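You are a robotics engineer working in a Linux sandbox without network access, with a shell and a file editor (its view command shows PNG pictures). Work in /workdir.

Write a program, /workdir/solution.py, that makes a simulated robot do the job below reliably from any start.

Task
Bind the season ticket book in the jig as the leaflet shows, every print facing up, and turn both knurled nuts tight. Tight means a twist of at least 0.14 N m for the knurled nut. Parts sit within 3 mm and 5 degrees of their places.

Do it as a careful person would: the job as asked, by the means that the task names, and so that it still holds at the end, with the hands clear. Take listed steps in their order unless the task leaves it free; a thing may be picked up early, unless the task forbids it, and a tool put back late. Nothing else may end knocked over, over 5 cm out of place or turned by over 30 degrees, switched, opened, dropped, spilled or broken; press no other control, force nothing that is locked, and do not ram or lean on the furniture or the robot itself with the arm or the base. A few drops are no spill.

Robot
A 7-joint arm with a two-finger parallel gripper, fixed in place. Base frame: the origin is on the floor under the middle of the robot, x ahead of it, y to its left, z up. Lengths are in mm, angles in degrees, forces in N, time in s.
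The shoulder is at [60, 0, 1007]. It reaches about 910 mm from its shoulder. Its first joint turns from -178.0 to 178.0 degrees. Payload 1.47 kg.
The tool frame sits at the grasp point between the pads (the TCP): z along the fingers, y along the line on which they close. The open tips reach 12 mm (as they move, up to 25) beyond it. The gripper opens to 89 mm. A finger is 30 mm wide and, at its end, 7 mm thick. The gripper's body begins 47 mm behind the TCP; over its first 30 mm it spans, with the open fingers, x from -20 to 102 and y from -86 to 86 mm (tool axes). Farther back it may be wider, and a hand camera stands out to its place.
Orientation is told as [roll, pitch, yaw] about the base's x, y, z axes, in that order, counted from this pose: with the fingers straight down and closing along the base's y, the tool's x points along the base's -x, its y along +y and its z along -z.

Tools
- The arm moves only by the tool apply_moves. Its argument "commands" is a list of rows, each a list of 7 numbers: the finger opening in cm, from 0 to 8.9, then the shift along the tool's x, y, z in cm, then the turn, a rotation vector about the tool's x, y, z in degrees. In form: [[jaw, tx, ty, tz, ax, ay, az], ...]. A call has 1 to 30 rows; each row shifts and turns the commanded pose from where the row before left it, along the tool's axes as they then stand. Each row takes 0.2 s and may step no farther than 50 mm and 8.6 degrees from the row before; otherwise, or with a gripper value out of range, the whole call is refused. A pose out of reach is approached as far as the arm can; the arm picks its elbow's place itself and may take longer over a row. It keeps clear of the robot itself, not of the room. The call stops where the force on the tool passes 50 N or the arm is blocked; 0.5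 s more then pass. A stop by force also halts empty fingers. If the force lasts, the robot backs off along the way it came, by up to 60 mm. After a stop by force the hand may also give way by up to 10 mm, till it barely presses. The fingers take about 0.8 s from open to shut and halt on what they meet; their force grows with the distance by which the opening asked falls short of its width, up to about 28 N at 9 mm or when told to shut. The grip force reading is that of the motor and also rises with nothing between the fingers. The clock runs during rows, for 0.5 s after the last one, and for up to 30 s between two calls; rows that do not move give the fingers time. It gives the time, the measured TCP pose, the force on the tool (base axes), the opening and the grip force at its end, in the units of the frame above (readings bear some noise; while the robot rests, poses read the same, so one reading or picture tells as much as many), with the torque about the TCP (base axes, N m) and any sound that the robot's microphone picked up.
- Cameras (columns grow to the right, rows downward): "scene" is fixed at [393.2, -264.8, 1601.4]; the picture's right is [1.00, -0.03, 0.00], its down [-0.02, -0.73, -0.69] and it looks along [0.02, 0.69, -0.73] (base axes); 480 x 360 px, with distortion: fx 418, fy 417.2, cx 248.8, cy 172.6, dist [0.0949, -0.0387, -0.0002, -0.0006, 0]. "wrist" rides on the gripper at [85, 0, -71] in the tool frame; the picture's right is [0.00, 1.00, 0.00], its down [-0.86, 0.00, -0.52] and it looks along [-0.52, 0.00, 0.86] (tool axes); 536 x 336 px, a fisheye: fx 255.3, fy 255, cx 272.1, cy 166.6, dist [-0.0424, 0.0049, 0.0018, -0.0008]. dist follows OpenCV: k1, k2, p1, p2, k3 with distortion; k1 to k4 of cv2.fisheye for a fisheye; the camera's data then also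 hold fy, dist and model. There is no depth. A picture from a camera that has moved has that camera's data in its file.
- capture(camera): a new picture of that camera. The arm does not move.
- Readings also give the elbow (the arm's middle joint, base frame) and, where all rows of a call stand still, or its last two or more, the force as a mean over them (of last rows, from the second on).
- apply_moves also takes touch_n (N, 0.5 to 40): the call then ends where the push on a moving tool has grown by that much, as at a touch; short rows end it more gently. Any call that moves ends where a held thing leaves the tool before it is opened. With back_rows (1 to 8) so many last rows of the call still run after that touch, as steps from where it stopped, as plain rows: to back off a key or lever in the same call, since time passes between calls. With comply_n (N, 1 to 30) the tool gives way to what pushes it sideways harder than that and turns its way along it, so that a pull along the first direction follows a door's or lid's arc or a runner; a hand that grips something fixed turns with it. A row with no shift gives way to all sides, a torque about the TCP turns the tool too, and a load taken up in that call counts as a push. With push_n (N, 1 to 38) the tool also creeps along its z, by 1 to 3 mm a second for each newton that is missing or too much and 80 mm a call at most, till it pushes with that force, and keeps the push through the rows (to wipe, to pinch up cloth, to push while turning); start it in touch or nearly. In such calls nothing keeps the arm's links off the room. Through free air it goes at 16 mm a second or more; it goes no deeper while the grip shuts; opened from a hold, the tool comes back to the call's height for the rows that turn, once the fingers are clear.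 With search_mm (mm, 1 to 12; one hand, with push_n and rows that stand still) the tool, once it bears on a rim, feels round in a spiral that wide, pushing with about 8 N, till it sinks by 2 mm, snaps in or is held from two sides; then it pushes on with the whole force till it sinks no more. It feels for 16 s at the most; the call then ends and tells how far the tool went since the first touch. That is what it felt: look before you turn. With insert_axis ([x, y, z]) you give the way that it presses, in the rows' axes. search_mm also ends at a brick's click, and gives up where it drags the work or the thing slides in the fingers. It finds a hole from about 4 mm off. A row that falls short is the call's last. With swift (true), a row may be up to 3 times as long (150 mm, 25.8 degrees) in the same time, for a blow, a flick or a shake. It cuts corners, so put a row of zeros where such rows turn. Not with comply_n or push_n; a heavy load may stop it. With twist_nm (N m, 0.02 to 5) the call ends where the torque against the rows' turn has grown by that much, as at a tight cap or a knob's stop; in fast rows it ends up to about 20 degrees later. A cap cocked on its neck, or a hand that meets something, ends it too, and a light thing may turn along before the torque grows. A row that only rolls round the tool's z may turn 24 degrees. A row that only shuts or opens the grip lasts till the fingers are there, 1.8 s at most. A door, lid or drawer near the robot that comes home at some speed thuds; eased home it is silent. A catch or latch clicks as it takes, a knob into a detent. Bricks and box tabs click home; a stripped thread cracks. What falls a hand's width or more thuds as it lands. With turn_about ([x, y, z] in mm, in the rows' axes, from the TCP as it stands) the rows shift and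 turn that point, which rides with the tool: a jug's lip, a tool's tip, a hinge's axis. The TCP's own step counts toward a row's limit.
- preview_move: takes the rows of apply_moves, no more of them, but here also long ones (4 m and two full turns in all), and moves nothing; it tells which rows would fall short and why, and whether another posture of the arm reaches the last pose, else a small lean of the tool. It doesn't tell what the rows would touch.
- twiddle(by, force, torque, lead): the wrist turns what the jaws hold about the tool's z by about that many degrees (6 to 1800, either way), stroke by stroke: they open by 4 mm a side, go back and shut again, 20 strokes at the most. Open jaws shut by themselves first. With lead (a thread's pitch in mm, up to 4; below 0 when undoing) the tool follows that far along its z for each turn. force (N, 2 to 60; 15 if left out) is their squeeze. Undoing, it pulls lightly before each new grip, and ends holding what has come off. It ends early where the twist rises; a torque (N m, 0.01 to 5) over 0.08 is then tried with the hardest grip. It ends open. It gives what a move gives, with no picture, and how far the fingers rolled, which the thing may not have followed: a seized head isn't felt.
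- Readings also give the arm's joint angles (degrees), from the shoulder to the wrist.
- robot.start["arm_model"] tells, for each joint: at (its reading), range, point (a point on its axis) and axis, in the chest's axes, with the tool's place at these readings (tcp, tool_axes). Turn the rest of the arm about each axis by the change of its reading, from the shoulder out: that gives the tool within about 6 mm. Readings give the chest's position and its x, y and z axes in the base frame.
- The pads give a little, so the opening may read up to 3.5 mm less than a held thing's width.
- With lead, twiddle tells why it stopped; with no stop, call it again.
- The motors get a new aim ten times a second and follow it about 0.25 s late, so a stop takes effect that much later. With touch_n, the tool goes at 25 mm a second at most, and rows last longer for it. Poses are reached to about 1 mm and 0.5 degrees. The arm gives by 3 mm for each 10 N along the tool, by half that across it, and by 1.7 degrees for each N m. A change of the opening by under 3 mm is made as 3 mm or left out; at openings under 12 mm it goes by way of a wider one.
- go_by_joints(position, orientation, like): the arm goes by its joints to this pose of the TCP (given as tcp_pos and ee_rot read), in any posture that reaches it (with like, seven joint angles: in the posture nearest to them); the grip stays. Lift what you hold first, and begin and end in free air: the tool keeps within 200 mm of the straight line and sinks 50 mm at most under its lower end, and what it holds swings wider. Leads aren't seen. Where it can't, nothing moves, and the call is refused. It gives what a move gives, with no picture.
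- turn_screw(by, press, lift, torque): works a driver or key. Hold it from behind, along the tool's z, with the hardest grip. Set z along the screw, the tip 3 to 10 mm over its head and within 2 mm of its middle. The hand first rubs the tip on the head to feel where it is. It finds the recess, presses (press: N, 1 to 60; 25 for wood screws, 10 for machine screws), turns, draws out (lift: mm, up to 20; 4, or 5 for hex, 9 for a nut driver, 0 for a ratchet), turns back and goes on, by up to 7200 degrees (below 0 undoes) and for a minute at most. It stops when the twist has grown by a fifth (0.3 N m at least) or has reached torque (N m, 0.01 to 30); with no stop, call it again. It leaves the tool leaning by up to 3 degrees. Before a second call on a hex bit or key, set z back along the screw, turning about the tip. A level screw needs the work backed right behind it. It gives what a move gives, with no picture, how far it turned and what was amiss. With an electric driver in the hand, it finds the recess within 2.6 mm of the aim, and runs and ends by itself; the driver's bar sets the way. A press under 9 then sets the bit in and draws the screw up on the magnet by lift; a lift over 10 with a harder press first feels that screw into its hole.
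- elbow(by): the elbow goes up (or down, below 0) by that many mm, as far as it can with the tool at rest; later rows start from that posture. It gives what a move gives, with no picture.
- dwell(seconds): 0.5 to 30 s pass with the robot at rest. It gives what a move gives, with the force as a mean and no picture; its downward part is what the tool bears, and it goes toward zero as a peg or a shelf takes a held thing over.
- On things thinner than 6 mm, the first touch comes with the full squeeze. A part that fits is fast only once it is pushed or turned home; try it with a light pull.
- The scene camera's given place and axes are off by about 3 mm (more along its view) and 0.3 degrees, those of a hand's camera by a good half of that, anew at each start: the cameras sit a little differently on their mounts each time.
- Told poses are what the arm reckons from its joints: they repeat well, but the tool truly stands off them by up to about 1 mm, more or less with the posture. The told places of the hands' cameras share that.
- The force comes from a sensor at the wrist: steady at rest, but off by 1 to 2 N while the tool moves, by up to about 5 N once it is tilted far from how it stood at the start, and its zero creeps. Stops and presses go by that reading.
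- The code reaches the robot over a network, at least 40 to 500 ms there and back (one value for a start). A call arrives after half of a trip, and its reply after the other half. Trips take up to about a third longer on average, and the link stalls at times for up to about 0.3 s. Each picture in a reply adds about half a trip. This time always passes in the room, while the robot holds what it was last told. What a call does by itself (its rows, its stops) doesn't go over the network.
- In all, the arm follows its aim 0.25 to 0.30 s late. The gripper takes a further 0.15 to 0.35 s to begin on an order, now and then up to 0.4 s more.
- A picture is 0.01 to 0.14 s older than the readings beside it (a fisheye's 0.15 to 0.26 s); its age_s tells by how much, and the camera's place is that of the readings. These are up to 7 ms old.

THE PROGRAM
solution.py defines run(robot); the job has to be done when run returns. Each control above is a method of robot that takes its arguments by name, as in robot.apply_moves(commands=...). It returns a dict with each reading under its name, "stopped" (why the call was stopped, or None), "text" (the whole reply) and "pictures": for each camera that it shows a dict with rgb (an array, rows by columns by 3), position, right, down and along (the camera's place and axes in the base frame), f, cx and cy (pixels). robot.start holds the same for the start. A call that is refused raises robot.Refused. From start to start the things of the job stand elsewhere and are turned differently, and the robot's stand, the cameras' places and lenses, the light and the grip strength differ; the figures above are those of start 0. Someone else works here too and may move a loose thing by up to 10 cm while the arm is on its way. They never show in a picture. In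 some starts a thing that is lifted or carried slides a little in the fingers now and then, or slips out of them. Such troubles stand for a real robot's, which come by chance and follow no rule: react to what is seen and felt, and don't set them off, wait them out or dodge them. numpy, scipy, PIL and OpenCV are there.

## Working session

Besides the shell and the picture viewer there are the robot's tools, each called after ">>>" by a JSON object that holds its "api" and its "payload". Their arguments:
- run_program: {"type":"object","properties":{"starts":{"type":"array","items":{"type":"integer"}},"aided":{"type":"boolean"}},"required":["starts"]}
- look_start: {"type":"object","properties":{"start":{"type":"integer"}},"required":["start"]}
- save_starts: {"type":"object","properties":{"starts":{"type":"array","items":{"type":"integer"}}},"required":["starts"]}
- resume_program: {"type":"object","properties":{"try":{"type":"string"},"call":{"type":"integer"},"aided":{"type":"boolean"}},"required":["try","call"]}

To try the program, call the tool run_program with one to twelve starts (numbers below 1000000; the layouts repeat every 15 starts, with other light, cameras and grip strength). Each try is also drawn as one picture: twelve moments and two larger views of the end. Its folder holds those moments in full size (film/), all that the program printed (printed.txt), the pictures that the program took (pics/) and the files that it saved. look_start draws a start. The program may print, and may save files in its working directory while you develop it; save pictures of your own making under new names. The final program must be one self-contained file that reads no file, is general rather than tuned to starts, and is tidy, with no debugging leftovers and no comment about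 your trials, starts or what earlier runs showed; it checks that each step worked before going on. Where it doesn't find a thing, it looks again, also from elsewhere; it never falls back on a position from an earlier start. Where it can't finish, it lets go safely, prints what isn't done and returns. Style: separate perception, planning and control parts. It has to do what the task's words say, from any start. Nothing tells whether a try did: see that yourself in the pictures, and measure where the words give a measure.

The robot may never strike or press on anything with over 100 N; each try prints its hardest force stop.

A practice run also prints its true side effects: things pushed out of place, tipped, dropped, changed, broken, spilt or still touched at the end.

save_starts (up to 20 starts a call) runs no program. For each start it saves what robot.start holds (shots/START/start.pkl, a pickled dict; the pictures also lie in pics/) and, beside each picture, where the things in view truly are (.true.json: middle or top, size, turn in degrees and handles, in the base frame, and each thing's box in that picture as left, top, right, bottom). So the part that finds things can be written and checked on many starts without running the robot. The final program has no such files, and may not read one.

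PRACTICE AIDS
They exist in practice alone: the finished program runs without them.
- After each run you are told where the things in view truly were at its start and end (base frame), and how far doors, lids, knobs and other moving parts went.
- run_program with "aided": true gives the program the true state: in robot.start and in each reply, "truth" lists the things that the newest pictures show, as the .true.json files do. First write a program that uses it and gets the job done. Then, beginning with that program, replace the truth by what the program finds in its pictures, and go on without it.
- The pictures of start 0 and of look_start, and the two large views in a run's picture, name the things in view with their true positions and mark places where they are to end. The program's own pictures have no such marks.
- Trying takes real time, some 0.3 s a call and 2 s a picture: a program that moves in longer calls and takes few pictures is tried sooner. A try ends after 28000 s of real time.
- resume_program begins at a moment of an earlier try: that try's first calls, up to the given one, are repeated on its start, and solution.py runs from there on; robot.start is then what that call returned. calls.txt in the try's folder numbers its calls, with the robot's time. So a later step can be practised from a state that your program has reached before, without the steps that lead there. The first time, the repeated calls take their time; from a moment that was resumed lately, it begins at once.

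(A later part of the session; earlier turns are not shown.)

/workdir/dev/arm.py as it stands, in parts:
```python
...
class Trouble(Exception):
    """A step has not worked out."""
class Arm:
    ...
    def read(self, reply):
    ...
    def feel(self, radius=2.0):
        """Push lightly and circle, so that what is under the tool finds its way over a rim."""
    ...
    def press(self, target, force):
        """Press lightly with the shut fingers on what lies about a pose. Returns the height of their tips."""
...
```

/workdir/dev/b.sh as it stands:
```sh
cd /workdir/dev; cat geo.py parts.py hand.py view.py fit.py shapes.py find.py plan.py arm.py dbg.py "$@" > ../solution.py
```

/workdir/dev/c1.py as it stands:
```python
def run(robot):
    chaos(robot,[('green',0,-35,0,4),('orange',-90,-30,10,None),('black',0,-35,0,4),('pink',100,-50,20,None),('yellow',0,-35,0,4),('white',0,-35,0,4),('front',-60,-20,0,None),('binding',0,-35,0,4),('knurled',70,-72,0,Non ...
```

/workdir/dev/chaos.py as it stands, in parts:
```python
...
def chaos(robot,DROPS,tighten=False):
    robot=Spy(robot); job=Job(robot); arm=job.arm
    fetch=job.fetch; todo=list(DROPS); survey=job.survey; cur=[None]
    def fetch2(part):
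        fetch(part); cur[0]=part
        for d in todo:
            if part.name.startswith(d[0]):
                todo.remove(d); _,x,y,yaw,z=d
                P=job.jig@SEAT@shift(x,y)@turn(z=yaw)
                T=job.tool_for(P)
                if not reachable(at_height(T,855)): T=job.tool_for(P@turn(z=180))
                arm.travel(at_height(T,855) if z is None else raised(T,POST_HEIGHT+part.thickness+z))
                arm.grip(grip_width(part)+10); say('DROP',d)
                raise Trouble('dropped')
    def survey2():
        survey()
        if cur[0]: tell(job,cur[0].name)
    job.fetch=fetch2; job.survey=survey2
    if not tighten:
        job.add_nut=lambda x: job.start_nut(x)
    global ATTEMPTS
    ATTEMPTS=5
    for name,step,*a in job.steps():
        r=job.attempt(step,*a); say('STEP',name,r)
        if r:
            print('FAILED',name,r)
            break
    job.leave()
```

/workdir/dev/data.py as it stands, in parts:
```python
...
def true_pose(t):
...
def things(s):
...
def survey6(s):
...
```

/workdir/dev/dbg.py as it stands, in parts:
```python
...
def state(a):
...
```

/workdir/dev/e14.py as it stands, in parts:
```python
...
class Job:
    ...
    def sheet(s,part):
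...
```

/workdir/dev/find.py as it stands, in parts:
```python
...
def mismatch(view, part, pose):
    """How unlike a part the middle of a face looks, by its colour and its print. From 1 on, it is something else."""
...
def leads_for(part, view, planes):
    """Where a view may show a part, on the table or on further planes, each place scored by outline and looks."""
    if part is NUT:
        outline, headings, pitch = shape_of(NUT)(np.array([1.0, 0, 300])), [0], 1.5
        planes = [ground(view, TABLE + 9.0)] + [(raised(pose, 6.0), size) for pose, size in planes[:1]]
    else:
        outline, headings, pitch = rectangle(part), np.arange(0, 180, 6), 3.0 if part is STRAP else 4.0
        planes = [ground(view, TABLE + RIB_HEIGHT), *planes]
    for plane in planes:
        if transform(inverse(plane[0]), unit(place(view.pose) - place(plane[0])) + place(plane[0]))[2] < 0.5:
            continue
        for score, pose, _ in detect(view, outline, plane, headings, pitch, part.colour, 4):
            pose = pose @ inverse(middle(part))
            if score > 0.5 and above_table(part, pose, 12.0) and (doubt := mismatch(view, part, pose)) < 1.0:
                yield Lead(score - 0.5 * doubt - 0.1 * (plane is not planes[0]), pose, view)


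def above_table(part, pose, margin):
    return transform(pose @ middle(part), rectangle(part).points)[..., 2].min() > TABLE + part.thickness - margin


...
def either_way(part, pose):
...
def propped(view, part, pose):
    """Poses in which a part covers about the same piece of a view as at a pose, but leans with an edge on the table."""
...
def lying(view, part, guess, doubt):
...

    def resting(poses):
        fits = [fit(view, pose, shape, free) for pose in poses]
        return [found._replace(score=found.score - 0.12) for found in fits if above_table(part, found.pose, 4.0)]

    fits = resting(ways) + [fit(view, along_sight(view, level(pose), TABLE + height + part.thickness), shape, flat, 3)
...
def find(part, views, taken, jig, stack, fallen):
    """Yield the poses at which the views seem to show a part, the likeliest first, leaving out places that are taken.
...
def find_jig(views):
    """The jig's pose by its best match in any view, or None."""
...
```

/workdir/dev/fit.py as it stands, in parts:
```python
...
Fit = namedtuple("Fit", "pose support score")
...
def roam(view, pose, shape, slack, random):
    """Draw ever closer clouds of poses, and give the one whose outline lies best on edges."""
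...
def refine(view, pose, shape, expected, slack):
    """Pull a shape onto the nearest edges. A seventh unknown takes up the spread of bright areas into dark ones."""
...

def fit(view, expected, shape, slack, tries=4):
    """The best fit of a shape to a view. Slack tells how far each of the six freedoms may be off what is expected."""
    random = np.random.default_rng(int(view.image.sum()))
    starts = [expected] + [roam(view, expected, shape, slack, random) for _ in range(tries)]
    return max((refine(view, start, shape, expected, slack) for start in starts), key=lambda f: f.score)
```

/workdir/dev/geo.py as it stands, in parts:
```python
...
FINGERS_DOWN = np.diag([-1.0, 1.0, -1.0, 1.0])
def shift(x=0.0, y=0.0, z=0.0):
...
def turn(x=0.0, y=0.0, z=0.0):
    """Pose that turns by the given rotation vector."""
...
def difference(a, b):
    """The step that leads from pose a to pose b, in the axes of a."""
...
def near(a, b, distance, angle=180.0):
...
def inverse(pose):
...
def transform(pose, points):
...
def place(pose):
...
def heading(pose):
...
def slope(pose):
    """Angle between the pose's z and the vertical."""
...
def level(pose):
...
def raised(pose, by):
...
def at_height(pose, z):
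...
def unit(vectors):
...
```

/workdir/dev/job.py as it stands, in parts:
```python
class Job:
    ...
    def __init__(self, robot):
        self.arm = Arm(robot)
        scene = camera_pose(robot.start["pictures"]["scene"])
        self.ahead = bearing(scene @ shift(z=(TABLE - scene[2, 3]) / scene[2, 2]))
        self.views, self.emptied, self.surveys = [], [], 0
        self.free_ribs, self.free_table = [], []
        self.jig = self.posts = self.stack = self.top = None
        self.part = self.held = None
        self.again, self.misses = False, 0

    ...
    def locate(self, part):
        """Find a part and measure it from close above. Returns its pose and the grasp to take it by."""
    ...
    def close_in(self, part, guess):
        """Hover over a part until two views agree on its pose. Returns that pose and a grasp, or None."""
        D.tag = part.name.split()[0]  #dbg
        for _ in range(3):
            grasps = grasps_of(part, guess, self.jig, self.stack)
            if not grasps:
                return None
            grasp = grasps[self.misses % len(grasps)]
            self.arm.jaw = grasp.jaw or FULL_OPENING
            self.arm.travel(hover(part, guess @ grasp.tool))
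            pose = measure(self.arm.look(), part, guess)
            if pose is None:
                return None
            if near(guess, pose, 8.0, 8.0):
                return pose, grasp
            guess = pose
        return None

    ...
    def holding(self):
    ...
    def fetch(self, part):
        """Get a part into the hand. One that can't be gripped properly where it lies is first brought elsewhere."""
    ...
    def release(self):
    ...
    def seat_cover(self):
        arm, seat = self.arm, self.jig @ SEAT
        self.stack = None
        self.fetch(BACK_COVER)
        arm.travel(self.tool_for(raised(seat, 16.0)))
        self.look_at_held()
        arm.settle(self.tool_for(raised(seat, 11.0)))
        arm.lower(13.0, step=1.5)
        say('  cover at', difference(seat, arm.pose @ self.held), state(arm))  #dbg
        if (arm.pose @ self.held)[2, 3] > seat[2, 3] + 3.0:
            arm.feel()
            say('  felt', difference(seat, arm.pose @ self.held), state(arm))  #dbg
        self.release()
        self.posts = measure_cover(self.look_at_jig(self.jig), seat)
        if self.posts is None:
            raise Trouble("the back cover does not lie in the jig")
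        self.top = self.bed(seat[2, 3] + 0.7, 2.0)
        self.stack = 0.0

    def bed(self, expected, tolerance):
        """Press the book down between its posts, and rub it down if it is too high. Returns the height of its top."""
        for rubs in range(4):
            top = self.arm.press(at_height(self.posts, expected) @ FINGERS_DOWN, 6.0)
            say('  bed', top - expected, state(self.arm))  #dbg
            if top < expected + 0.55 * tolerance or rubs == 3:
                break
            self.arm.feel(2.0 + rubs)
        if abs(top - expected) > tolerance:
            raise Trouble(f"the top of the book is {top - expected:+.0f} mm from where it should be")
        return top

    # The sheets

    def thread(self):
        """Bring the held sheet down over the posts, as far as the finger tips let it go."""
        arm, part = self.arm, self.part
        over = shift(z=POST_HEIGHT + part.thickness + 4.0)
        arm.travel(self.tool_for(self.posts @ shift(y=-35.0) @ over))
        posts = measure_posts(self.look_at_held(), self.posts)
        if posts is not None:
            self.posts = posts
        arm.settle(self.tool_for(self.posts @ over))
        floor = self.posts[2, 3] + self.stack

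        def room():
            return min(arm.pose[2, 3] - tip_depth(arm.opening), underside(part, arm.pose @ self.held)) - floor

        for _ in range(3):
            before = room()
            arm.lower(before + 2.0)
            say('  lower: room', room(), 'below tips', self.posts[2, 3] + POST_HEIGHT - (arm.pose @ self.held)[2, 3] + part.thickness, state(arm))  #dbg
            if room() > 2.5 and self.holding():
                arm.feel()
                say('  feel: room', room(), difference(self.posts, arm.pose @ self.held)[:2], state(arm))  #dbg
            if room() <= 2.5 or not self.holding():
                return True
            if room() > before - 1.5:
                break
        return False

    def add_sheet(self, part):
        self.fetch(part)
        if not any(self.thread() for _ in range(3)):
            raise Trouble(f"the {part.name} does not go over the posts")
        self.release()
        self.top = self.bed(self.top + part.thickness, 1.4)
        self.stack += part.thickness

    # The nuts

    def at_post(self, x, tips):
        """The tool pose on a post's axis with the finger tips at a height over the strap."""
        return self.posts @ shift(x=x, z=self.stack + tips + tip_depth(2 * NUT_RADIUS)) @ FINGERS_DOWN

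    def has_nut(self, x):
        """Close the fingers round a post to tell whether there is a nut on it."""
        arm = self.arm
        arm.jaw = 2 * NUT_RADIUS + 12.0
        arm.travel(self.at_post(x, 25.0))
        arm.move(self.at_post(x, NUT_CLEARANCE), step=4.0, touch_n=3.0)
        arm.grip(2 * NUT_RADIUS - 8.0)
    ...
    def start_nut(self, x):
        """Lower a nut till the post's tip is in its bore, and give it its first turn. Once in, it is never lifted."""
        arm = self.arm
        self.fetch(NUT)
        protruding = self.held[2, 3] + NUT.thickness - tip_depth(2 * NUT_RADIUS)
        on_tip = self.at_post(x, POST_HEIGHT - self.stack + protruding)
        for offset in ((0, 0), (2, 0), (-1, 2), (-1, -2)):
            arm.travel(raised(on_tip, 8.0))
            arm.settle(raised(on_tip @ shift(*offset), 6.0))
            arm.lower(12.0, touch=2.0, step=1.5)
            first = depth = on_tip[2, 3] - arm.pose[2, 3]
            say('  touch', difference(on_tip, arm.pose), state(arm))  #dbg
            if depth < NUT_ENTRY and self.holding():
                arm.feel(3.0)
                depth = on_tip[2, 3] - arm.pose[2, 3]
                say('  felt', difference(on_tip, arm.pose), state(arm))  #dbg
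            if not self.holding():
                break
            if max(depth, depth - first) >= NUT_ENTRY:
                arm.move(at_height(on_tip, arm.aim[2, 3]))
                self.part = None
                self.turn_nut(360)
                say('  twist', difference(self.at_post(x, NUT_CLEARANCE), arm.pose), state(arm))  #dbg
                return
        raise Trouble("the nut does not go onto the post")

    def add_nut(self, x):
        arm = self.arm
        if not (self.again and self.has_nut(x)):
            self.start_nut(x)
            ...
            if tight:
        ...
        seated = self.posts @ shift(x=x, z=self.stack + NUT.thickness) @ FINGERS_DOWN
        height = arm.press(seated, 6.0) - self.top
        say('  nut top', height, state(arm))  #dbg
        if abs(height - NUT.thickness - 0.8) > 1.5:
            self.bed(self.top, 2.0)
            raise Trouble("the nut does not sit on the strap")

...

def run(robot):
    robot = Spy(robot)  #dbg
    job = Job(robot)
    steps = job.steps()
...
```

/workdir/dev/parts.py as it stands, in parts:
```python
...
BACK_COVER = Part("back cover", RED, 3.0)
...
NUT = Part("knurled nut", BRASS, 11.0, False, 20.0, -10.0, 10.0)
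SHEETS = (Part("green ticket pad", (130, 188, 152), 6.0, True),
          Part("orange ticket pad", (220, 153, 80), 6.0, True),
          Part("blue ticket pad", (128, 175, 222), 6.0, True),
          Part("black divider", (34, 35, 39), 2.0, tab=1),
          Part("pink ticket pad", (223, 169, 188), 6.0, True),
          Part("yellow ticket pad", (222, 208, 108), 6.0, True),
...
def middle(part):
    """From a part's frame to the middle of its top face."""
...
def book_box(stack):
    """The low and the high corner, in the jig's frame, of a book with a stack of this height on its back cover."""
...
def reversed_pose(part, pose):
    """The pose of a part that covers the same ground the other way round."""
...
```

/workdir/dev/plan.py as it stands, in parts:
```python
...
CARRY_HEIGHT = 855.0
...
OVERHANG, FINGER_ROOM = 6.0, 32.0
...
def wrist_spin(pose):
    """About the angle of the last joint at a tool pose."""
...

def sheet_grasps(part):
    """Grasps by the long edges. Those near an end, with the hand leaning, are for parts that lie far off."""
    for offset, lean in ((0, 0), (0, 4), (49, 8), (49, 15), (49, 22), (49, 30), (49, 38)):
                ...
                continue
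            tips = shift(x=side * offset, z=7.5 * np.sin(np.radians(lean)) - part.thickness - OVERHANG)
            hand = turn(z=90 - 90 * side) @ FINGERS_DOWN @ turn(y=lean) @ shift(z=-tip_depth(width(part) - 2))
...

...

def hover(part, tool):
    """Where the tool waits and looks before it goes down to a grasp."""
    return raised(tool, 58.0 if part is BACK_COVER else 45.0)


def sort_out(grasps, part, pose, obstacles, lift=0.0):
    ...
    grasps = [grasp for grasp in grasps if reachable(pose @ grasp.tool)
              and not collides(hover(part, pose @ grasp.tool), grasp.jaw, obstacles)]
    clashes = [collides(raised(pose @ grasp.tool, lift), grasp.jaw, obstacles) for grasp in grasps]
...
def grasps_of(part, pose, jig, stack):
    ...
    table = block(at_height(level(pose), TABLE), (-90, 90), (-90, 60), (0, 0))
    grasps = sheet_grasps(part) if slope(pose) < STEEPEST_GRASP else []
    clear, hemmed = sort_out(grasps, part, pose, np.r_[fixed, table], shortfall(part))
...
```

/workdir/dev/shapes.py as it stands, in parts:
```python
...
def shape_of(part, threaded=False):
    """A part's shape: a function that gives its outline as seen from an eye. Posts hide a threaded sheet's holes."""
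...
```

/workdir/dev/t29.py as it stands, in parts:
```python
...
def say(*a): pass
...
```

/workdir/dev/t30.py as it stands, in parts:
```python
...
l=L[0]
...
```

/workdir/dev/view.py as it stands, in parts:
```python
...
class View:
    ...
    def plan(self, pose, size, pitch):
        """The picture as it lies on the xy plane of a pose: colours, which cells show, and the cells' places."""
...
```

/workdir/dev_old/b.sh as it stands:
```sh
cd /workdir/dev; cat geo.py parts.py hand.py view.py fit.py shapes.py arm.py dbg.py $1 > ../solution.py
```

View /workdir/v/a.png

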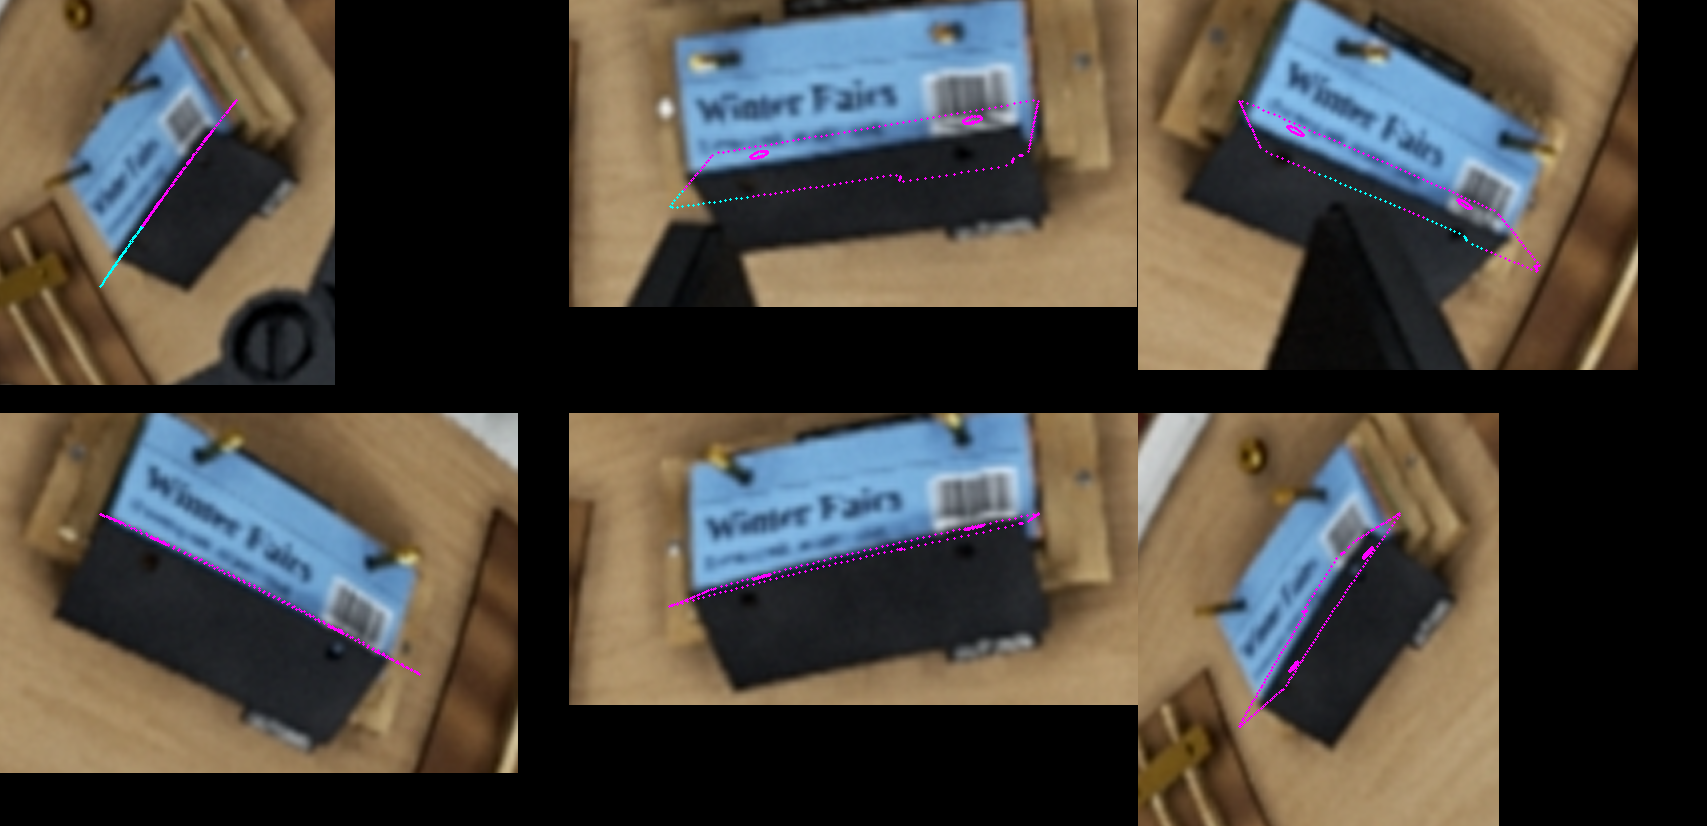

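```bash
cd /workdir/dev; python3 - <<'E'
s=open('fit.py').read()
s=s.replace('def fit(view, expected, shape, slack, tries=4):','def fit(view, expected, shape, slack, tries=4, possible=lambda pose: True):')
s=s.replace('''    return max((refine(view, start, shape, expected, slack) for start in starts), key=lambda f: f.score)''','''    fits = [refine(view, start, shape, expected, slack) for start in starts]
    return max((f for f in fits if possible(f.pose)), key=lambda f: f.score, default=Fit(expected, 0.0, 0.0))''')
open('fit.py','w').write(s)
s=open('find.py').read()
s=s.replace('''        fits = [fit(view, pose, shape, free) for pose in poses]
        return [found._replace(score=found.score - 0.12) for found in fits if above_table(part, found.pose, 4.0)]
''','''        fits = [fit(view, pose, shape, free, 4, lambda p: above_table(part, p, 4.0) and faces(p, view)) for pose in poses]
        return [found._replace(score=found.score - 0.12) for found in fits]
''')
s=s.replace('''        if transform(inverse(plane[0]), unit(place(view.pose) - place(plane[0])) + place(plane[0]))[2] < 0.5:
            continue
''','''        if not faces(plane[0], view):
            continue
''')
s=s.replace('''def above_table(''','''def faces(pose, view):
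    """Whether a camera looks on the top of something, and not at a flat angle."""
    return unit(place(view.pose) - place(pose)) @ pose[:3, 2] > 0.5


def above_table(''')
open('find.py','w').write(s)
E
python3 t30.py; python3 t29.py | tail -11
```

```text
050_survey 0.89 [  1.4  -41.02   3.  ] 0 [-149.51 -152.28  393.71]
052_survey 0.87 [ -9.12 -35.44   3.  ] 0 [ 332.99 -208.95  394.48]
051_survey 0.87 [ -0.   -40.76   7.82] 54 [ 100.44 -111.86  394.38]
052_survey 0.82 [ -0.   -40.76   7.82] 54 [ 332.99 -208.95  394.48]
050_survey 0.82 [ -4.   -45.18  12.24] 36 [-149.51 -152.28  393.71]
051_survey 0.77 [ -0.11 -40.08   3.  ] 0 [ 100.44 -111.86  394.38]
052_survey 0.75 [  4.   -41.94  14.6 ] 36 [ 332.99 -208.95  394.48]
051_survey 0.75 [ -0.   -41.94  14.6 ] 36 [ 100.44 -111.86  394.38]
[  1.4  -41.02   3.  ] 136 0 0.0 -0.12 [0.21 0.4  0.27 0.49 0.51 0.49]
[  0.32 -41.64   8.67] -45 18 0.7 1.18 [0.23 0.35 0.33 0.68 0.48 0.38]
[  8.8  -36.51 -10.02] 138 0 0.5 0.9 [0.26 0.39 0.27 0.45 0.46 0.46]
[ -1.69 -40.85   4.64] 138 0 0.48 0.89 [0.25 0.41 0.26 0.46 0.5  0.48]
[  5.52 -36.51 -10.27] -41 0 0.58 1.12 [0.34 0.5  0.43 0.61 0.45 0.4 ]
[  0.89 -40.94   4.88] -41 0 0.57 1.09 [0.23 0.38 0.31 0.61 0.47 0.38]
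[ -3.91 -47.67  15.19] 137 21 0.52 0.83 [0.19 0.39 0.34 0.53 0.54 0.53]
[  2.98 -39.85  -1.11] 136 20 0.0 -0.12 [0.19 0.45 0.27 0.52 0.52 0.53]
[  1.04 -40.18   3.73] 136 14 0.47 0.8 [0.28 0.4  0.26 0.5  0.49 0.41]
[ -5.16 -46.99  16.38] 140 16 0.32 0.58 [0.2  0.33 0.25 0.51 0.48 0.41]
[ -3.89 -44.32  11.95] 137 38 0.58 0.81 [0.23 0.55 0.33 0.51 0.56 0.54]
[ -2.26 -42.24  10.16] 134 17 0.51 0.84 [0.3  0.39 0.28 0.51 0.5  0.4 ]
[  4.24 -39.67   2.08] -44 14 0.75 1.2 [0.3  0.43 0.35 0.68 0.47 0.38]
[  5.82 -37.47  -5.12] -41 10 0.7 1.1 [0.35 0.48 0.45 0.59 0.45 0.45]
[  2.98 -39.85  -1.11] -44 20 0.0 -0.12 [0.27 0.47 0.35 0.62 0.46 0.38]
[ -0.04 -42.08   6.71] -44 40 0.0 -0.12 [0.18 0.56 0.36 0.7  0.62 0.51]
[ -0.15 -41.38   7.09] -46 18 0.74 1.22 [0.24 0.39 0.32 0.67 0.49 0.38]
[  2.97 -41.08   7.4 ] -43 14 0.74 1.19 [0.24 0.38 0.3  0.67 0.46 0.37]
white [199, 198, 211, 201, 200, 229, 235, 197, 206, 207, 234, 241, 247, 254, 197, 216, 204]
47 [  5.82 -37.47  -5.12] -41 10 [0.89 0.7  1.1 ] 8.2
47 [  6.1  -36.63 -10.24] -41 0 [0.65 0.57 1.1 ] 11.2
47 [ -9.4  -37.29   5.16] -42 27 [0.53 0.77 1.14] 16.7
56 [ 12.42 -35.89  -9.88] -42 0 [0.89 0.72 1.26] 7.9
56 [ 12.26 -35.98  -9.63] -42 0 [0.65 0.72 1.25] 11.0
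56 [ -0.83 -33.99  -9.49] -42 0 [0.04 0.65 1.15] 30.0
65 [  1.38 -44.77  10.85] -44 6 [0.97 0.77 1.21] 8.4
65 [ -0.63 -44.67   8.46] -42 38 [0.64 0.85 1.22] 11.4
053 [ -0.95 -42.71   9.59] -42.38712638997566 40.19781358334169 0.8181818181818182 1.3591613315476239 0.1842665821313858 2.834970712661743
062 [ -0.96 -42.5   10.41] -42.299896082955165 40.36216948798248 0.8363636363636363 1.378604676584359 0.19269327819347382 2.774958848953247
```

```bash
cd /workdir/dev; cat >> t30.py <<'E'
print('---')
v=l.view; free=np.array([3,3,5,6,6,3.]); sh=shape_of(B)
for way in either_way(B,l.pose):
  for st in propped(v,B,way):
    if abs(heading(st)+44)<10 and slope(st)>35:
        rnd=np.random.default_rng(1)
        for s0 in [st]+[roam(v,st,sh,free,rnd) for _ in range(4)]:
            f=refine(v,s0,sh,st,free); print(transform(inverse(jig),place(f.pose@middle(B))),round(heading(f.pose)),round(slope(f.pose)),round(f.support,2),round(f.score,2),above_table(B,f.pose,4),faces(f.pose,v), unit(place(v.pose) - place(f.pose)) @ f.pose[:3, 2])
E
python3 t30.py | sed -n '/---/,$p'
```

```text
---
[ -0.13 -41.75   7.82] -44 36 0.31 0.62 False True 0.6011069625846442
[  0.6  -41.43   8.33] -45 19 0.67 1.24 True True 0.8255695273228801
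[  4.27 -39.54   1.36] -45 15 0.76 1.32 False True 0.8534461310365299
[  2.57 -40.42   4.71] -45 17 0.69 1.26 True True 0.8381845943661682
[  4.31 -39.51   1.38] -44 15 0.74 1.3 True True 0.8529900674173085
[ -0.22 -42.36   5.02] -43 41 0.79 1.47 False True 0.8632509348811049
[ -0.16 -42.33   4.93] -43 41 0.79 1.47 False True 0.8630673748644639
[ -0.07 -42.27   4.74] -43 41 0.83 1.51 False True 0.8644531002445335
[ -0.11 -42.27   4.76] -43 41 0.79 1.47 False True 0.8638605417054793
[ -0.22 -42.38   5.11] -43 41 0.79 1.47 False True 0.8629057564449476
```

```bash
cd /workdir/dev; python3 - <<'E'
s=open('find.py').read()
s=s.replace('''    def resting(poses):
        fits = [fit(view, pose, shape, free, 4, lambda p: above_table(part, p, 4.0) and faces(p, view)) for pose in poses]
''','''    def possible(pose):
        return faces(pose, view) and above_table(part, pose, np.linalg.norm(place(view.pose) - place(pose)) / 35.0)

    def resting(poses):
        fits = [fit(view, pose, shape, free, 4, possible) for pose in poses]
''')
open('find.py','w').write(s)

s=open('plan.py').read()
s=s.replace('''def sheet_grasps(part):
''','''def overhang(part, pose, jig, stack):
    """How far the finger tips are to reach below a sheet: on the book, not as far as the next sheet."""
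    x, y, z = transform(inverse(jig), place(pose @ middle(part)))
    gap = z - part.thickness - book_box(stack)[1][2]
    return float(np.clip(gap - 0.5, -0.5, OVERHANG)) if abs(x) < 85.0 and abs(y) < 10.0 else OVERHANG


def sheet_grasps(part, below):
''').replace("- part.thickness - OVERHANG)","- part.thickness - below)")
s=s.replace("grasps = sheet_grasps(part) if","grasps = sheet_grasps(part, overhang(part, pose, jig, stack)) if")
s=s.replace('''def hover(part, tool):
    """Where the tool waits and looks before it goes down to a grasp."""
    return raised(tool, 58.0 if part is BACK_COVER else 45.0)
''','''def hover(part, pose, grasp):
    """Where the tool waits and looks before it goes down to a grasp. Before a touch, it looks along the sheet."""
    if grasp.jaw:
        return raised(pose @ grasp.tool, 58.0 if part is BACK_COVER else 45.0)
    above = at_height(level(pose @ middle(part)), CARRY_HEIGHT - 10.0) @ FINGERS_DOWN
    return min(above, above @ turn(z=180), key=lambda tool: abs(wrist_spin(tool)))
''')
s=s.replace("hover(part, pose @ grasp.tool), grasp.jaw","hover(part, pose, grasp), grasp.jaw")
open('plan.py','w').write(s)

s=open('job.py').read()
s=s.replace("hover(part, guess @ grasp.tool)","hover(part, guess, grasp)")
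s=s.replace("self.jig = self.posts = self.stack = self.top = None","self.jig = self.posts = self.stack = None\n        self.readings = []")
s=s.replace('''        self.top = self.bed(seat[2, 3] + 0.7, 2.0)
        self.stack = 0.0
''','''        excess = self.bed(0.0)
        if abs(excess) > 2.5:
            raise Trouble("the back cover does not lie flat in the jig")
        self.stack, self.readings = 0.0, [excess]
''')
a=s.index("    def bed("); b=s.index("    # The sheets")
s=s[:a]+'''    def top(self, stack):
        """The height at which the fingers should meet the top of a stack, going by the stacks felt so far."""
        return self.posts[2, 3] + stack + float(np.mean(self.readings or [0.0]))

    def bed(self, stack):
        """Press the book down between its posts, and rub it down if it is too high. Returns by how much it is."""
        for rubs in range(4):
            excess = self.arm.press(at_height(self.posts, self.top(stack)) @ FINGERS_DOWN, 6.0) - self.top(stack)
            say('  bed', excess, state(self.arm))  #dbg
            if excess < 1.2 or rubs == 3:
                return excess
            self.arm.feel(2.0 + rubs)

'''+s[b:]
s=s.replace('''            if room() <= 2.5 or not self.holding():
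                return True
            if room() > before - 1.5:
                break
        return False
''','''            if not self.holding():
                raise Trouble(f"the {part.name} has left the hand")
            if room() <= 2.5:
                return np.linalg.norm(difference(self.posts, arm.pose @ self.held)[:2]) < 7.0
            if room() > before - 1.5:
                break
        return False
''')
a=s.index("    def add_sheet("); b=s.index("    # The nuts")
s=s[:a]+'''    def add_sheet(self, part):
        stack = self.stack + part.thickness
        seen_in_book = self.again and self.in_book(part, stack)
        if not seen_in_book:
            self.fetch(part)
            if not any(self.thread() for _ in range(3)):
                raise Trouble(f"the {part.name} does not go over the posts")
            self.release()
        excess = self.bed(stack)
        if excess > 1.8 or (excess < -max(1.5, part.thickness / 2) and not seen_in_book):
            raise Trouble(f"the top of the book is {excess:+.0f} mm from where it should be")
        self.readings.append(self.top(stack) + excess - self.posts[2, 3] - stack)
        self.stack = stack

    def in_book(self, part, stack):
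        """Whether a sheet that got out of hand lies on the posts all the same."""
        pose, _ = self.locate(part)
        return any(near(self.posts @ shift(z=stack), way, 4.5, 4.0) for way in either_way(part, pose))

'''+s[b:]
s=s.replace('''        height = arm.press(seated, 6.0) - self.top
        say('  nut top', height, state(arm))  #dbg
        if abs(height - NUT.thickness - 0.8) > 1.5:
            self.bed(self.top, 2.0)
''','''        height = arm.press(seated, 6.0) - self.top(self.stack)
        say('  nut top', height, state(arm))  #dbg
        if not -1.5 < height - NUT.thickness < 2.8:
            self.bed(self.stack)
''')
open('job.py','w').write(s)
E
python3 t29.py | tail -9; grep -h 'bed ' ../runs/030*/log.txt | awk '{printf "%s/%s ", $5, $7} END {print ""}'; grep -h 'nut top' ../runs/0[23]*/log.txt | cut -c1-70
```

```text
47 [ -9.4  -37.29   5.16] -42 27 [0.53 0.77 1.14] 18.1
56 [  1.74 -41.68   2.25] -43 40 [0.89 0.78 1.3 ] 7.9
56 [  0.95 -42.09   3.5 ] -43 40 [0.65 0.76 1.29] 10.8
56 [ -6.4  -38.51   4.9 ] -43 43 [0.63 0.73 1.21] 13.9
65 [  2.26 -40.6   -0.27] -43 49 [0.97 0.8  1.27] 8.0
65 [ -0.63 -44.67   8.46] -42 38 [0.64 0.85 1.22] 10.9
65 [ 14.14 -33.6   -9.82] -46 12 [0.6  0.77 1.15] 14.0
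053 [ -0.95 -42.71   9.59] -42.38712638997566 40.19781358334169 0.8181818181818182 1.3591613315476239 0.1842665821313858 2.989225387573242
062 [ -0.96 -42.5   10.41] -42.299896082955165 40.36216948798248 0.8363636363636363 1.378604676584359 0.19269327819347382 2.9032042026519775

[354 p49 823s]   nut top 11.9 z 838.0 F [-2.2, -2.0, 6.4] w 0.0 J [ 42
[325 p50 859s]   nut top 11.9 z 837.0 F [-2.9, 0.5, 6.7] w 0.0 J [ -7 
[300 p42 832s]   nut top 12.0 z 837.3 F [-1.4, -3.5, 5.9] w 0.0 J [ 24
[334 p44 955s]   nut top 23.1 z 848.4 F [-0.8, -2.7, 6.8] w 0.0 J [ 17
[346 p45 986s]   nut top 23.1 z 848.4 F [-1.6, -3.0, 6.0] w 0.0 J [ 17
[358 p46 1016s]   nut top 22.9 z 848.2 F [-1.3, -2.3, 6.5] w 0.0 J [ 1
[370 p47 1046s]   nut top 16.9 z 842.2 F [-0.8, -2.0, 4.4] w 0.0 J [ 1
[386 p48 1198s]   nut top 12.0 z 837.3 F [-1.3, -3.2, 5.6] w 0.0 J [ 1
[326 p44 860s]   nut top 11.8 z 837.4 F [-1.7, -2.8, 6.0] w 0.0 J [ 33
[364 p46 1113s]   nut top 11.7 z 837.3 F [-0.5, -2.0, 5.8] w 0.0 J [ 2
```

```bash
cd /workdir/dev; python3 - <<'E'
s=open('job.py').read()
s=s.replace("        self.readings = []\n","        self.touch_bias = 0.7\n")
s=s.replace('''        if abs(excess) > 2.5:
            raise Trouble("the back cover does not lie flat in the jig")
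        self.stack, self.readings = 0.0, [excess]
''','''        if abs(excess) > 2.0:
            raise Trouble("the back cover does not lie flat in the jig")
        self.touch_bias += excess
        self.stack = 0.0
''')
s=s.replace("stack + float(np.mean(self.readings or [0.0]))","stack + self.touch_bias")
s=s.replace("        self.readings.append(self.top(stack) + excess - self.posts[2, 3] - stack)\n","        self.touch_bias += 0.3 * excess\n")
s=s.replace('''            if not self.holding():
                raise Trouble(f"the {part.name} has left the hand")
            if room() <= 2.5:
''','''            if room() <= 2.5 or not self.holding():
''')
s=s.replace("for way in either_way(part, pose))","for way in (pose, reversed_pose(part, pose)))")
open('job.py','w').write(s)
open('c1.py','w').write('''def run(robot):
    chaos(robot,[('black',0,-35,0,4),('pink',0,0,0,4),('white',0,-35,0,4),('front',-60,-20,0,None),('binding',0,-35,0,4),('knurled',70,-72,0,None)],True)
''')
s=open('chaos.py').read()
s=s.replace('ATTEMPTS=5','ATTEMPTS=4')
open('chaos.py','w').write(s)
E
sh b.sh job.py chaos.py c1.py; cd ..; (python3 dev/t18.py 0 > v/t0.txt &  python3 dev/t18.py 1 > v/t1.txt; wait); cat v/t0.txt v/t1.txt
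```

```text
52 39; 72 38; 68 39; 46 39; 39 76; 62 47; 
back   2,0(10 9)  5,6(10 8)  1,1(8 8)  2,1(8 8)  2,1(7 7)  5,9(7 9)
green  3,1(11 9)  3,1(11 9)  1,0(11 9)  1,1(12 9)  0,1(12 9)  1,0(12 10)
orang  2,0(8 9)  3,0(8 10)  4,0(10 10)  2,0(7 9)  2,0(7 10)  2,0(6 10)
blue   3,1(12 9)  3,1(11 9)  2,0(12 10)  2,0(11 10)  2,1(11 9)  2,0(12 10)
black  2,1(7 10)  3,1(9 9)  1,0(6 8)  2,1(9 9)  2,1(8 9)  2,0(10 8)
pink   3,0(12 9)  3,0(9 9)  2,0(12 9)  2,0(12 10)  2,0(12 9)  2,0(11 9)
yello  2,1(9 9)  2,0(10 9)  1,0(10 9)  2,0(9 10)  2,1(5 9)  1,0(9 10)
purpl  2,0(12 9)  2,0(11 10)  1,0(12 9)  2,0(12 10)  2,0(12 10)  1,0(11 9)
white  1,0(13 10)  3,0(11 10)  1,0(12 10)  3,0(12 10)  1,0(13 10)  NONE
front  2,1(6 8)  3,1(7 8)  2,0(6 8)  1,0(5 8)  2,1(6 8)  2,0(8 9)
bindi  1,0(10 9)  3,0(10 9)  2,0(12 9)  2,0(10 9)  1,0(8 10)  2,0(10 10)
knurl  1,0(11 7)1,0(11 6)BAD(8 6)  3,0(12 10)4,0(10 9)BAD(8 5)  2,0(11 8)BAD(10 8)BAD(8 7)  2,0(12 10)BAD(12 8)BAD(8 5)  1,0(11 9)1,0(11 8)BAD(8 8)  0,0(12 10)2,0(11 9)BAD(8 9)
31 75; 13 74; 65 75; 29 73; 11 80; 18 40; 
back   2,1(8 9)  1,1(10 9)  2,1(8 9)  1,1(10 9)  1,2(8 7)  2,0(10 9)
green  2,0(10 9)  1,0(10 10)  3,0(11 9)  0,1(12 9)  2,0(9 9)  2,0(12 9)
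orang  2,0(8 9)  2,0(7 9)  2,0(9 9)  1,0(8 10)  2,0(5 10)  1,0(8 10)
blue   2,1(12 9)  2,0(12 9)  2,0(12 9)  1,1(12 9)  1,1(9 10)  2,0(12 10)
black  2,0(6 9)  1,1(6 9)  3,0(9 9)  0,1(9 9)  2,1(3 9)  1,0(8 9)
pink   2,0(11 9)  1,0(11 9)  3,0(12 9)  1,1(12 9)  1,0(11 9)  2,0(12 9)
yello  2,0(7 10)  0,0(9 10)  2,0(10 9)  0,1(9 9)  BAD(7 10)  1,0(8 10)
purpl  3,0(11 9)  2,0(12 9)  3,0(12 10)  1,0(12 10)  1,0(12 10)  2,0(12 10)
white  2,0(12 10)  1,0(12 10)  2,0(12 10)  1,0(12 10)  2,0(12 10)  1,0(13 10)
front  2,0(6 8)  BAD(6 8)  3,0(7 9)  1,1(8 8)  1,0(6 9)  2,0(7 8)
bindi  3,0(10 9)  1,0(8 9)  3,1(10 9)  1,0(9 9)  2,0(8 9)  2,0(9 9)
knurl  2,0(12 8)2,0(10 9)BAD(8 6)  1,0(11 10)1,0(10 6)BAD(8 6)  3,0(12 10)3,0(11 9)BAD(8 8)  1,0(13 10)1,0(13 10)BAD(8 8)  2,0(12 9)3,0(11 9)BAD(7 6)  2,0(12 10)2,0(12 10)BAD(8 9)
```

```bash
cd /workdir; cat > dev/t31.py <<'E'
exec(open('/workdir/dev/data.py').read())
for s,part in((62,SHEETS[7]),(11,SHEETS[5])):
  W,S=survey6(s); T=things(s); J=find_jig(W)
  P=[true_pose(t) for t in T if t['name']==part.name][0]
  print(s,transform(inverse(J),place(P)))
  for v in W:
    c,sh,_=v.plan(P@middle(part),(64,46),1.0); print(v.name,round(sh.mean(),2),np.median(c[sh],0) if sh.any() else '',round(mismatch(v,part,P),2),[(round(l.score,2),np.int32(place(l.pose@middle(part))-place(P@middle(part))).tolist()) for l in leads_for(part,v,[])])
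  for Q in islice(find(part,W,[],J,0.0,False),3): print(difference(P,Q),np.array(find.last),[t['name'] for t in T if np.linalg.norm(t['centre']-place(Q@middle(part)))<25])
E
python3 dev/t31.py
```

```text
62 [-386.07   -3.44   10.49]
001_survey 0.0  inf [(np.float32(0.71), [218, -791, -8]), (np.float32(0.57), [230, -321, -8])]
002_survey 1.0 [118.54  42.24  45.54] 6.29 [(np.float32(0.73), [219, -426, -8])]
003_survey 1.0 [103.43  34.49  37.  ] 6.83 []
004_survey 1.0 [138.33  47.39  50.46] 7.04 [(np.float32(0.76), [213, -418, -8])]
005_survey 1.0 [123.26  44.57  47.7 ] 6.22 [(np.float32(0.76), [212, -425, -8])]
006_survey 0.94 [134.11  70.4   69.84] 2.95 [(np.float32(0.64), [215, -432, -8]), (np.float32(0.59), [230, -320, -8])]
11 [ 218.06 -101.17    7.86]
001_survey 1.0 [254.99 254.98 165.9 ] 1.06 []
002_survey 0.27 [254.98 254.94 247.92] inf [(np.float32(0.66), [-402, 421, -6])]
003_survey 0.0  inf [(np.float32(0.6), [-398, 417, -6])]
004_survey 0.08 [255.   255.   218.11] inf [(np.float32(0.65), [-397, 421, -6])]
005_survey 0.21 [255.   254.99 205.02] inf [(np.float32(0.46), [-402, 425, -6])]
006_survey 1.0 [255.   255.   210.72] 0.87 [(np.float32(0.29), [-3, 2, -6])]
[-568.31 -124.35   -0.06    0.16    0.2    13.82] [0.66 0.98 1.7 ] ['orange ticket pad']
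[-1.4   0.56 -0.08 -0.01  0.04 -0.27] [0.29 0.96 1.72] ['yellow ticket pad']
```

```bash
cd /workdir; python3 dev/show.py v/a.png 1 3 runs/025_start62/00[1-6]_survey.pkl runs/025_start11/00[1-6]_survey.pkl; ls runs/025_start11 runs/025_start62 | tr '\n' ' '
```

```text
runs/025_start11: 001_survey.pkl 002_survey.pkl 003_survey.pkl 004_survey.pkl 005_survey.pkl 006_survey.pkl calls.txt film film.png pics printed.txt scene3.pkl scene5.pkl solution.py  runs/025_start62: 001_survey.pkl 002_survey.pkl 003_survey.pkl 004_survey.pkl 005_survey.pkl 006_survey.pkl calls.txt film film.png pics printed.txt scene3.pkl scene5.pkl solution.py 
```

View /workdir/v/a.png

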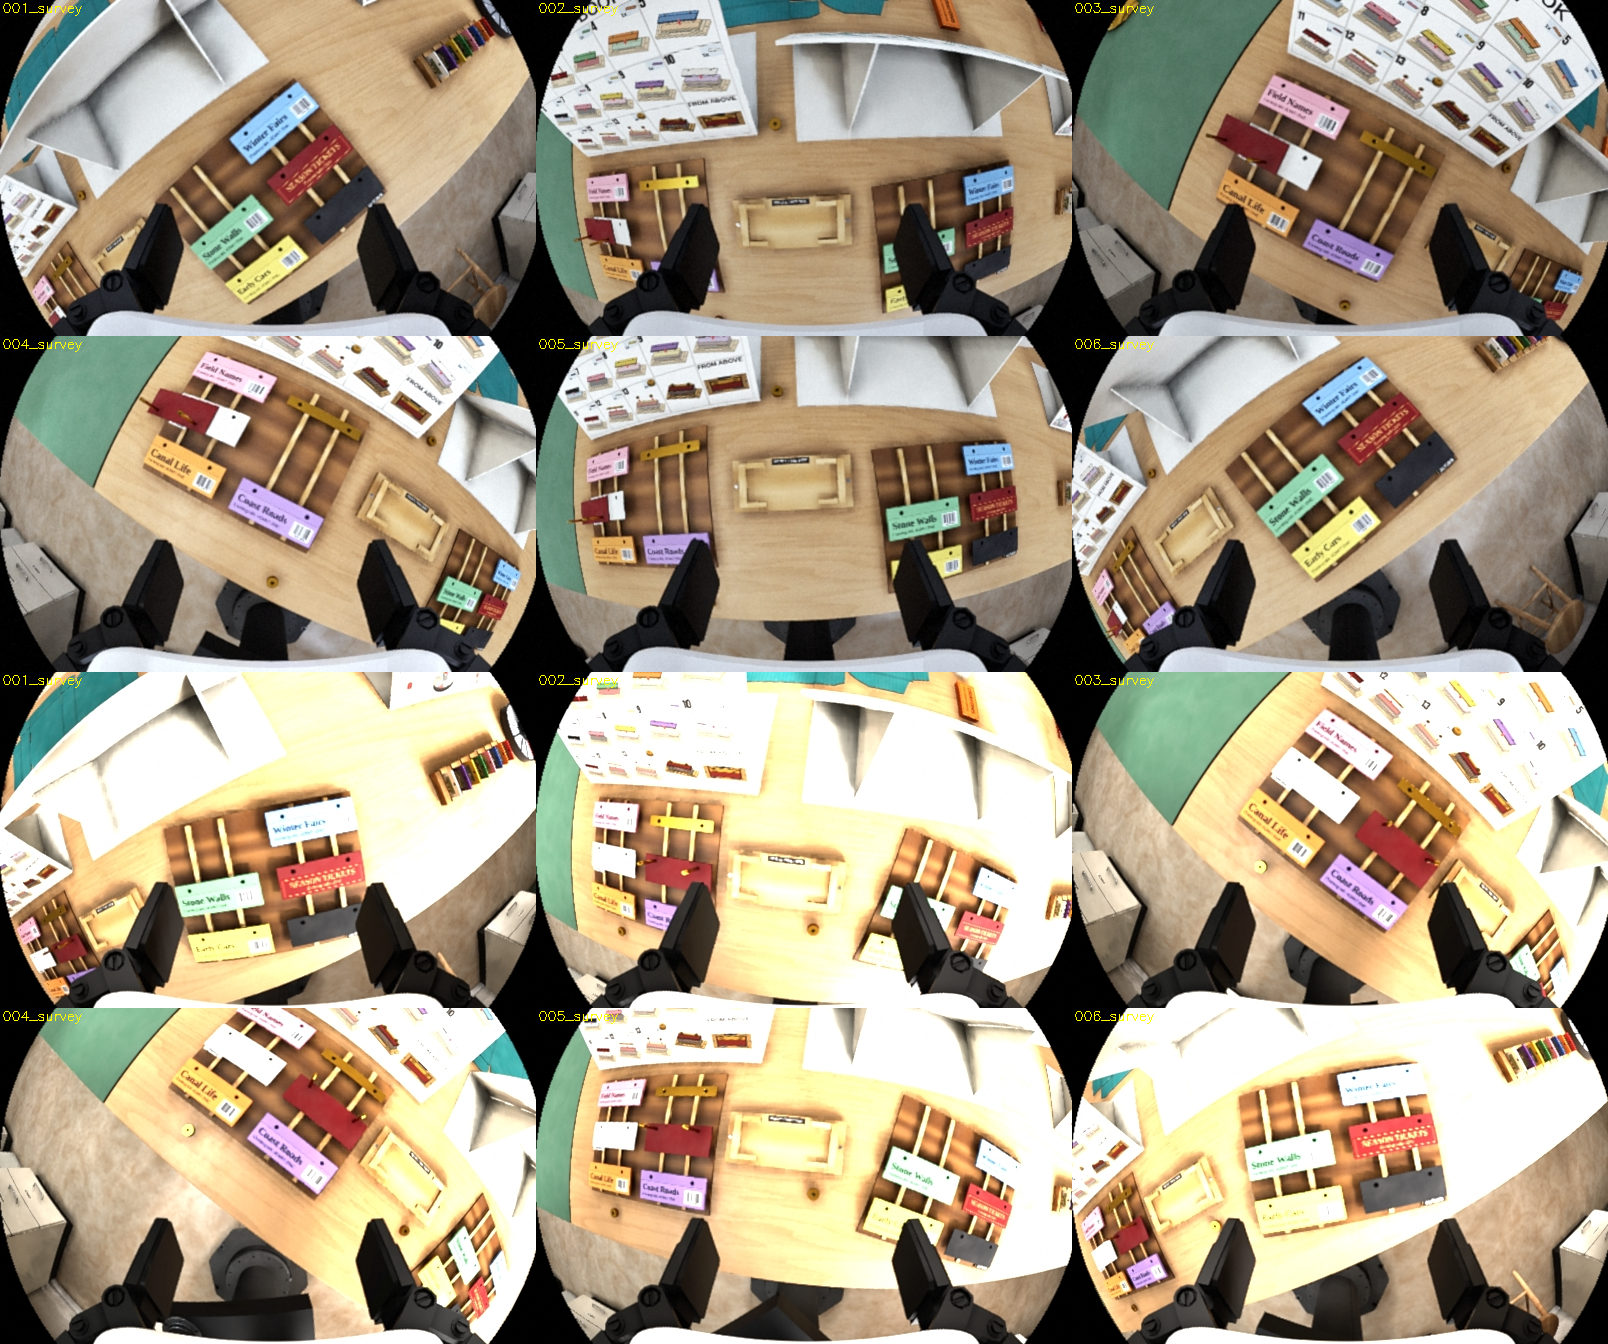

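>>> {"api": "run_program", "payload": {"starts": [11], "aided": true}}

```text
start 11: the program ran to its end; ended at 439 s after 223 calls; force stops 0; side effects: none; picture: runs/033_start11/film.png
truly, at the start (base frame, mm): back cover middle [217.0, 558.0, 785.0], turned -45.0 degrees; green ticket pad middle [505.0, 243.0, 758.0], turned -59.0 degrees; orange ticket pad middle [36.0, 618.0, 758.0], turned -45.0 degrees; blue ticket pad middle [667.0, 141.0, 758.0], turned -59.0 degrees; black divider middle [514.0, 51.0, 756.0], turned -59.0 degrees; pink ticket pad middle [159.0, 740.0, 758.0], turned -45.0 degrees; yellow ticket pad middle [430.0, 199.0, 758.0], turned -59.0 degrees; purple ticket pad middle [155.0, 497.0, 758.0], turned -45.0 degrees; white divider middle [95.0, 677.0, 756.0], turned -45.0 degrees; front cover middle [592.0, 97.0, 756.0], turned -59.0 degrees; binding strap middle [279.0, 619.0, 756.0], turned -45.0 degrees; knurled nut middle [-9.0, 558.0, 745.0], turned 20.0 degrees; knurled nut middle [344.0, 337.0, 745.0], turned -82.0 degrees; ribbed board middle [548.0, 170.0, 747.0], turned -59.0 degrees; white slide middle [823.0, -88.0, 771.0], turned -45.0 degrees
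truly, at the end (base frame, mm): back cover middle [361.0, 432.0, 782.0], turned -45.0 degrees; green ticket pad middle [360.0, 432.0, 759.0], turned -45.0 degrees; orange ticket pad middle [361.0, 433.0, 765.0], turned -45.0 degrees; blue ticket pad middle [667.0, 141.0, 758.0], turned -59.0 degrees; black divider middle [514.0, 51.0, 756.0], turned -59.0 degrees; pink ticket pad middle [159.0, 740.0, 758.0], turned -45.0 degrees; yellow ticket pad middle [430.0, 199.0, 758.0], turned -59.0 degrees; purple ticket pad middle [155.0, 497.0, 758.0], turned -45.0 degrees; white divider middle [95.0, 677.0, 756.0], turned -45.0 degrees; front cover middle [592.0, 97.0, 756.0], turned -59.0 degrees; binding strap middle [279.0, 619.0, 756.0], turned -45.0 degrees; knurled nut middle [-9.0, 558.0, 745.0], turned 20.0 degrees; knurled nut middle [344.0, 337.0, 745.0], turned -82.0 degrees; ribbed board middle [548.0, 170.0, 747.0], turned -59.0 degrees
truly, parts that move: teal box right side turns from 90 (shut) to 0 (open) degrees: 0 at the start, 0 to 0 on the way, 0 at the end; teal box right back ear turns from 90 (shut) to 0 (open) degrees: 0 at the start, 0 to 0 on the way, 0 at the end; teal box right lid wing turns from 90 (shut) to 0 (open) degrees: 0 at the start, 0 to 0 on the way, 0 at the end
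[102 p28 210s] TROUBLE the blue ticket pad was not found within reach
[142 p47 287s] TROUBLE the blue ticket pad was not found within reach
[182 p66 363s] TROUBLE the blue ticket pad was not found within reach
[220 p84 431s] TROUBLE the blue ticket pad was not found within reach
FAILED put on the blue ticket pad the blue ticket pad was not found within reach
```

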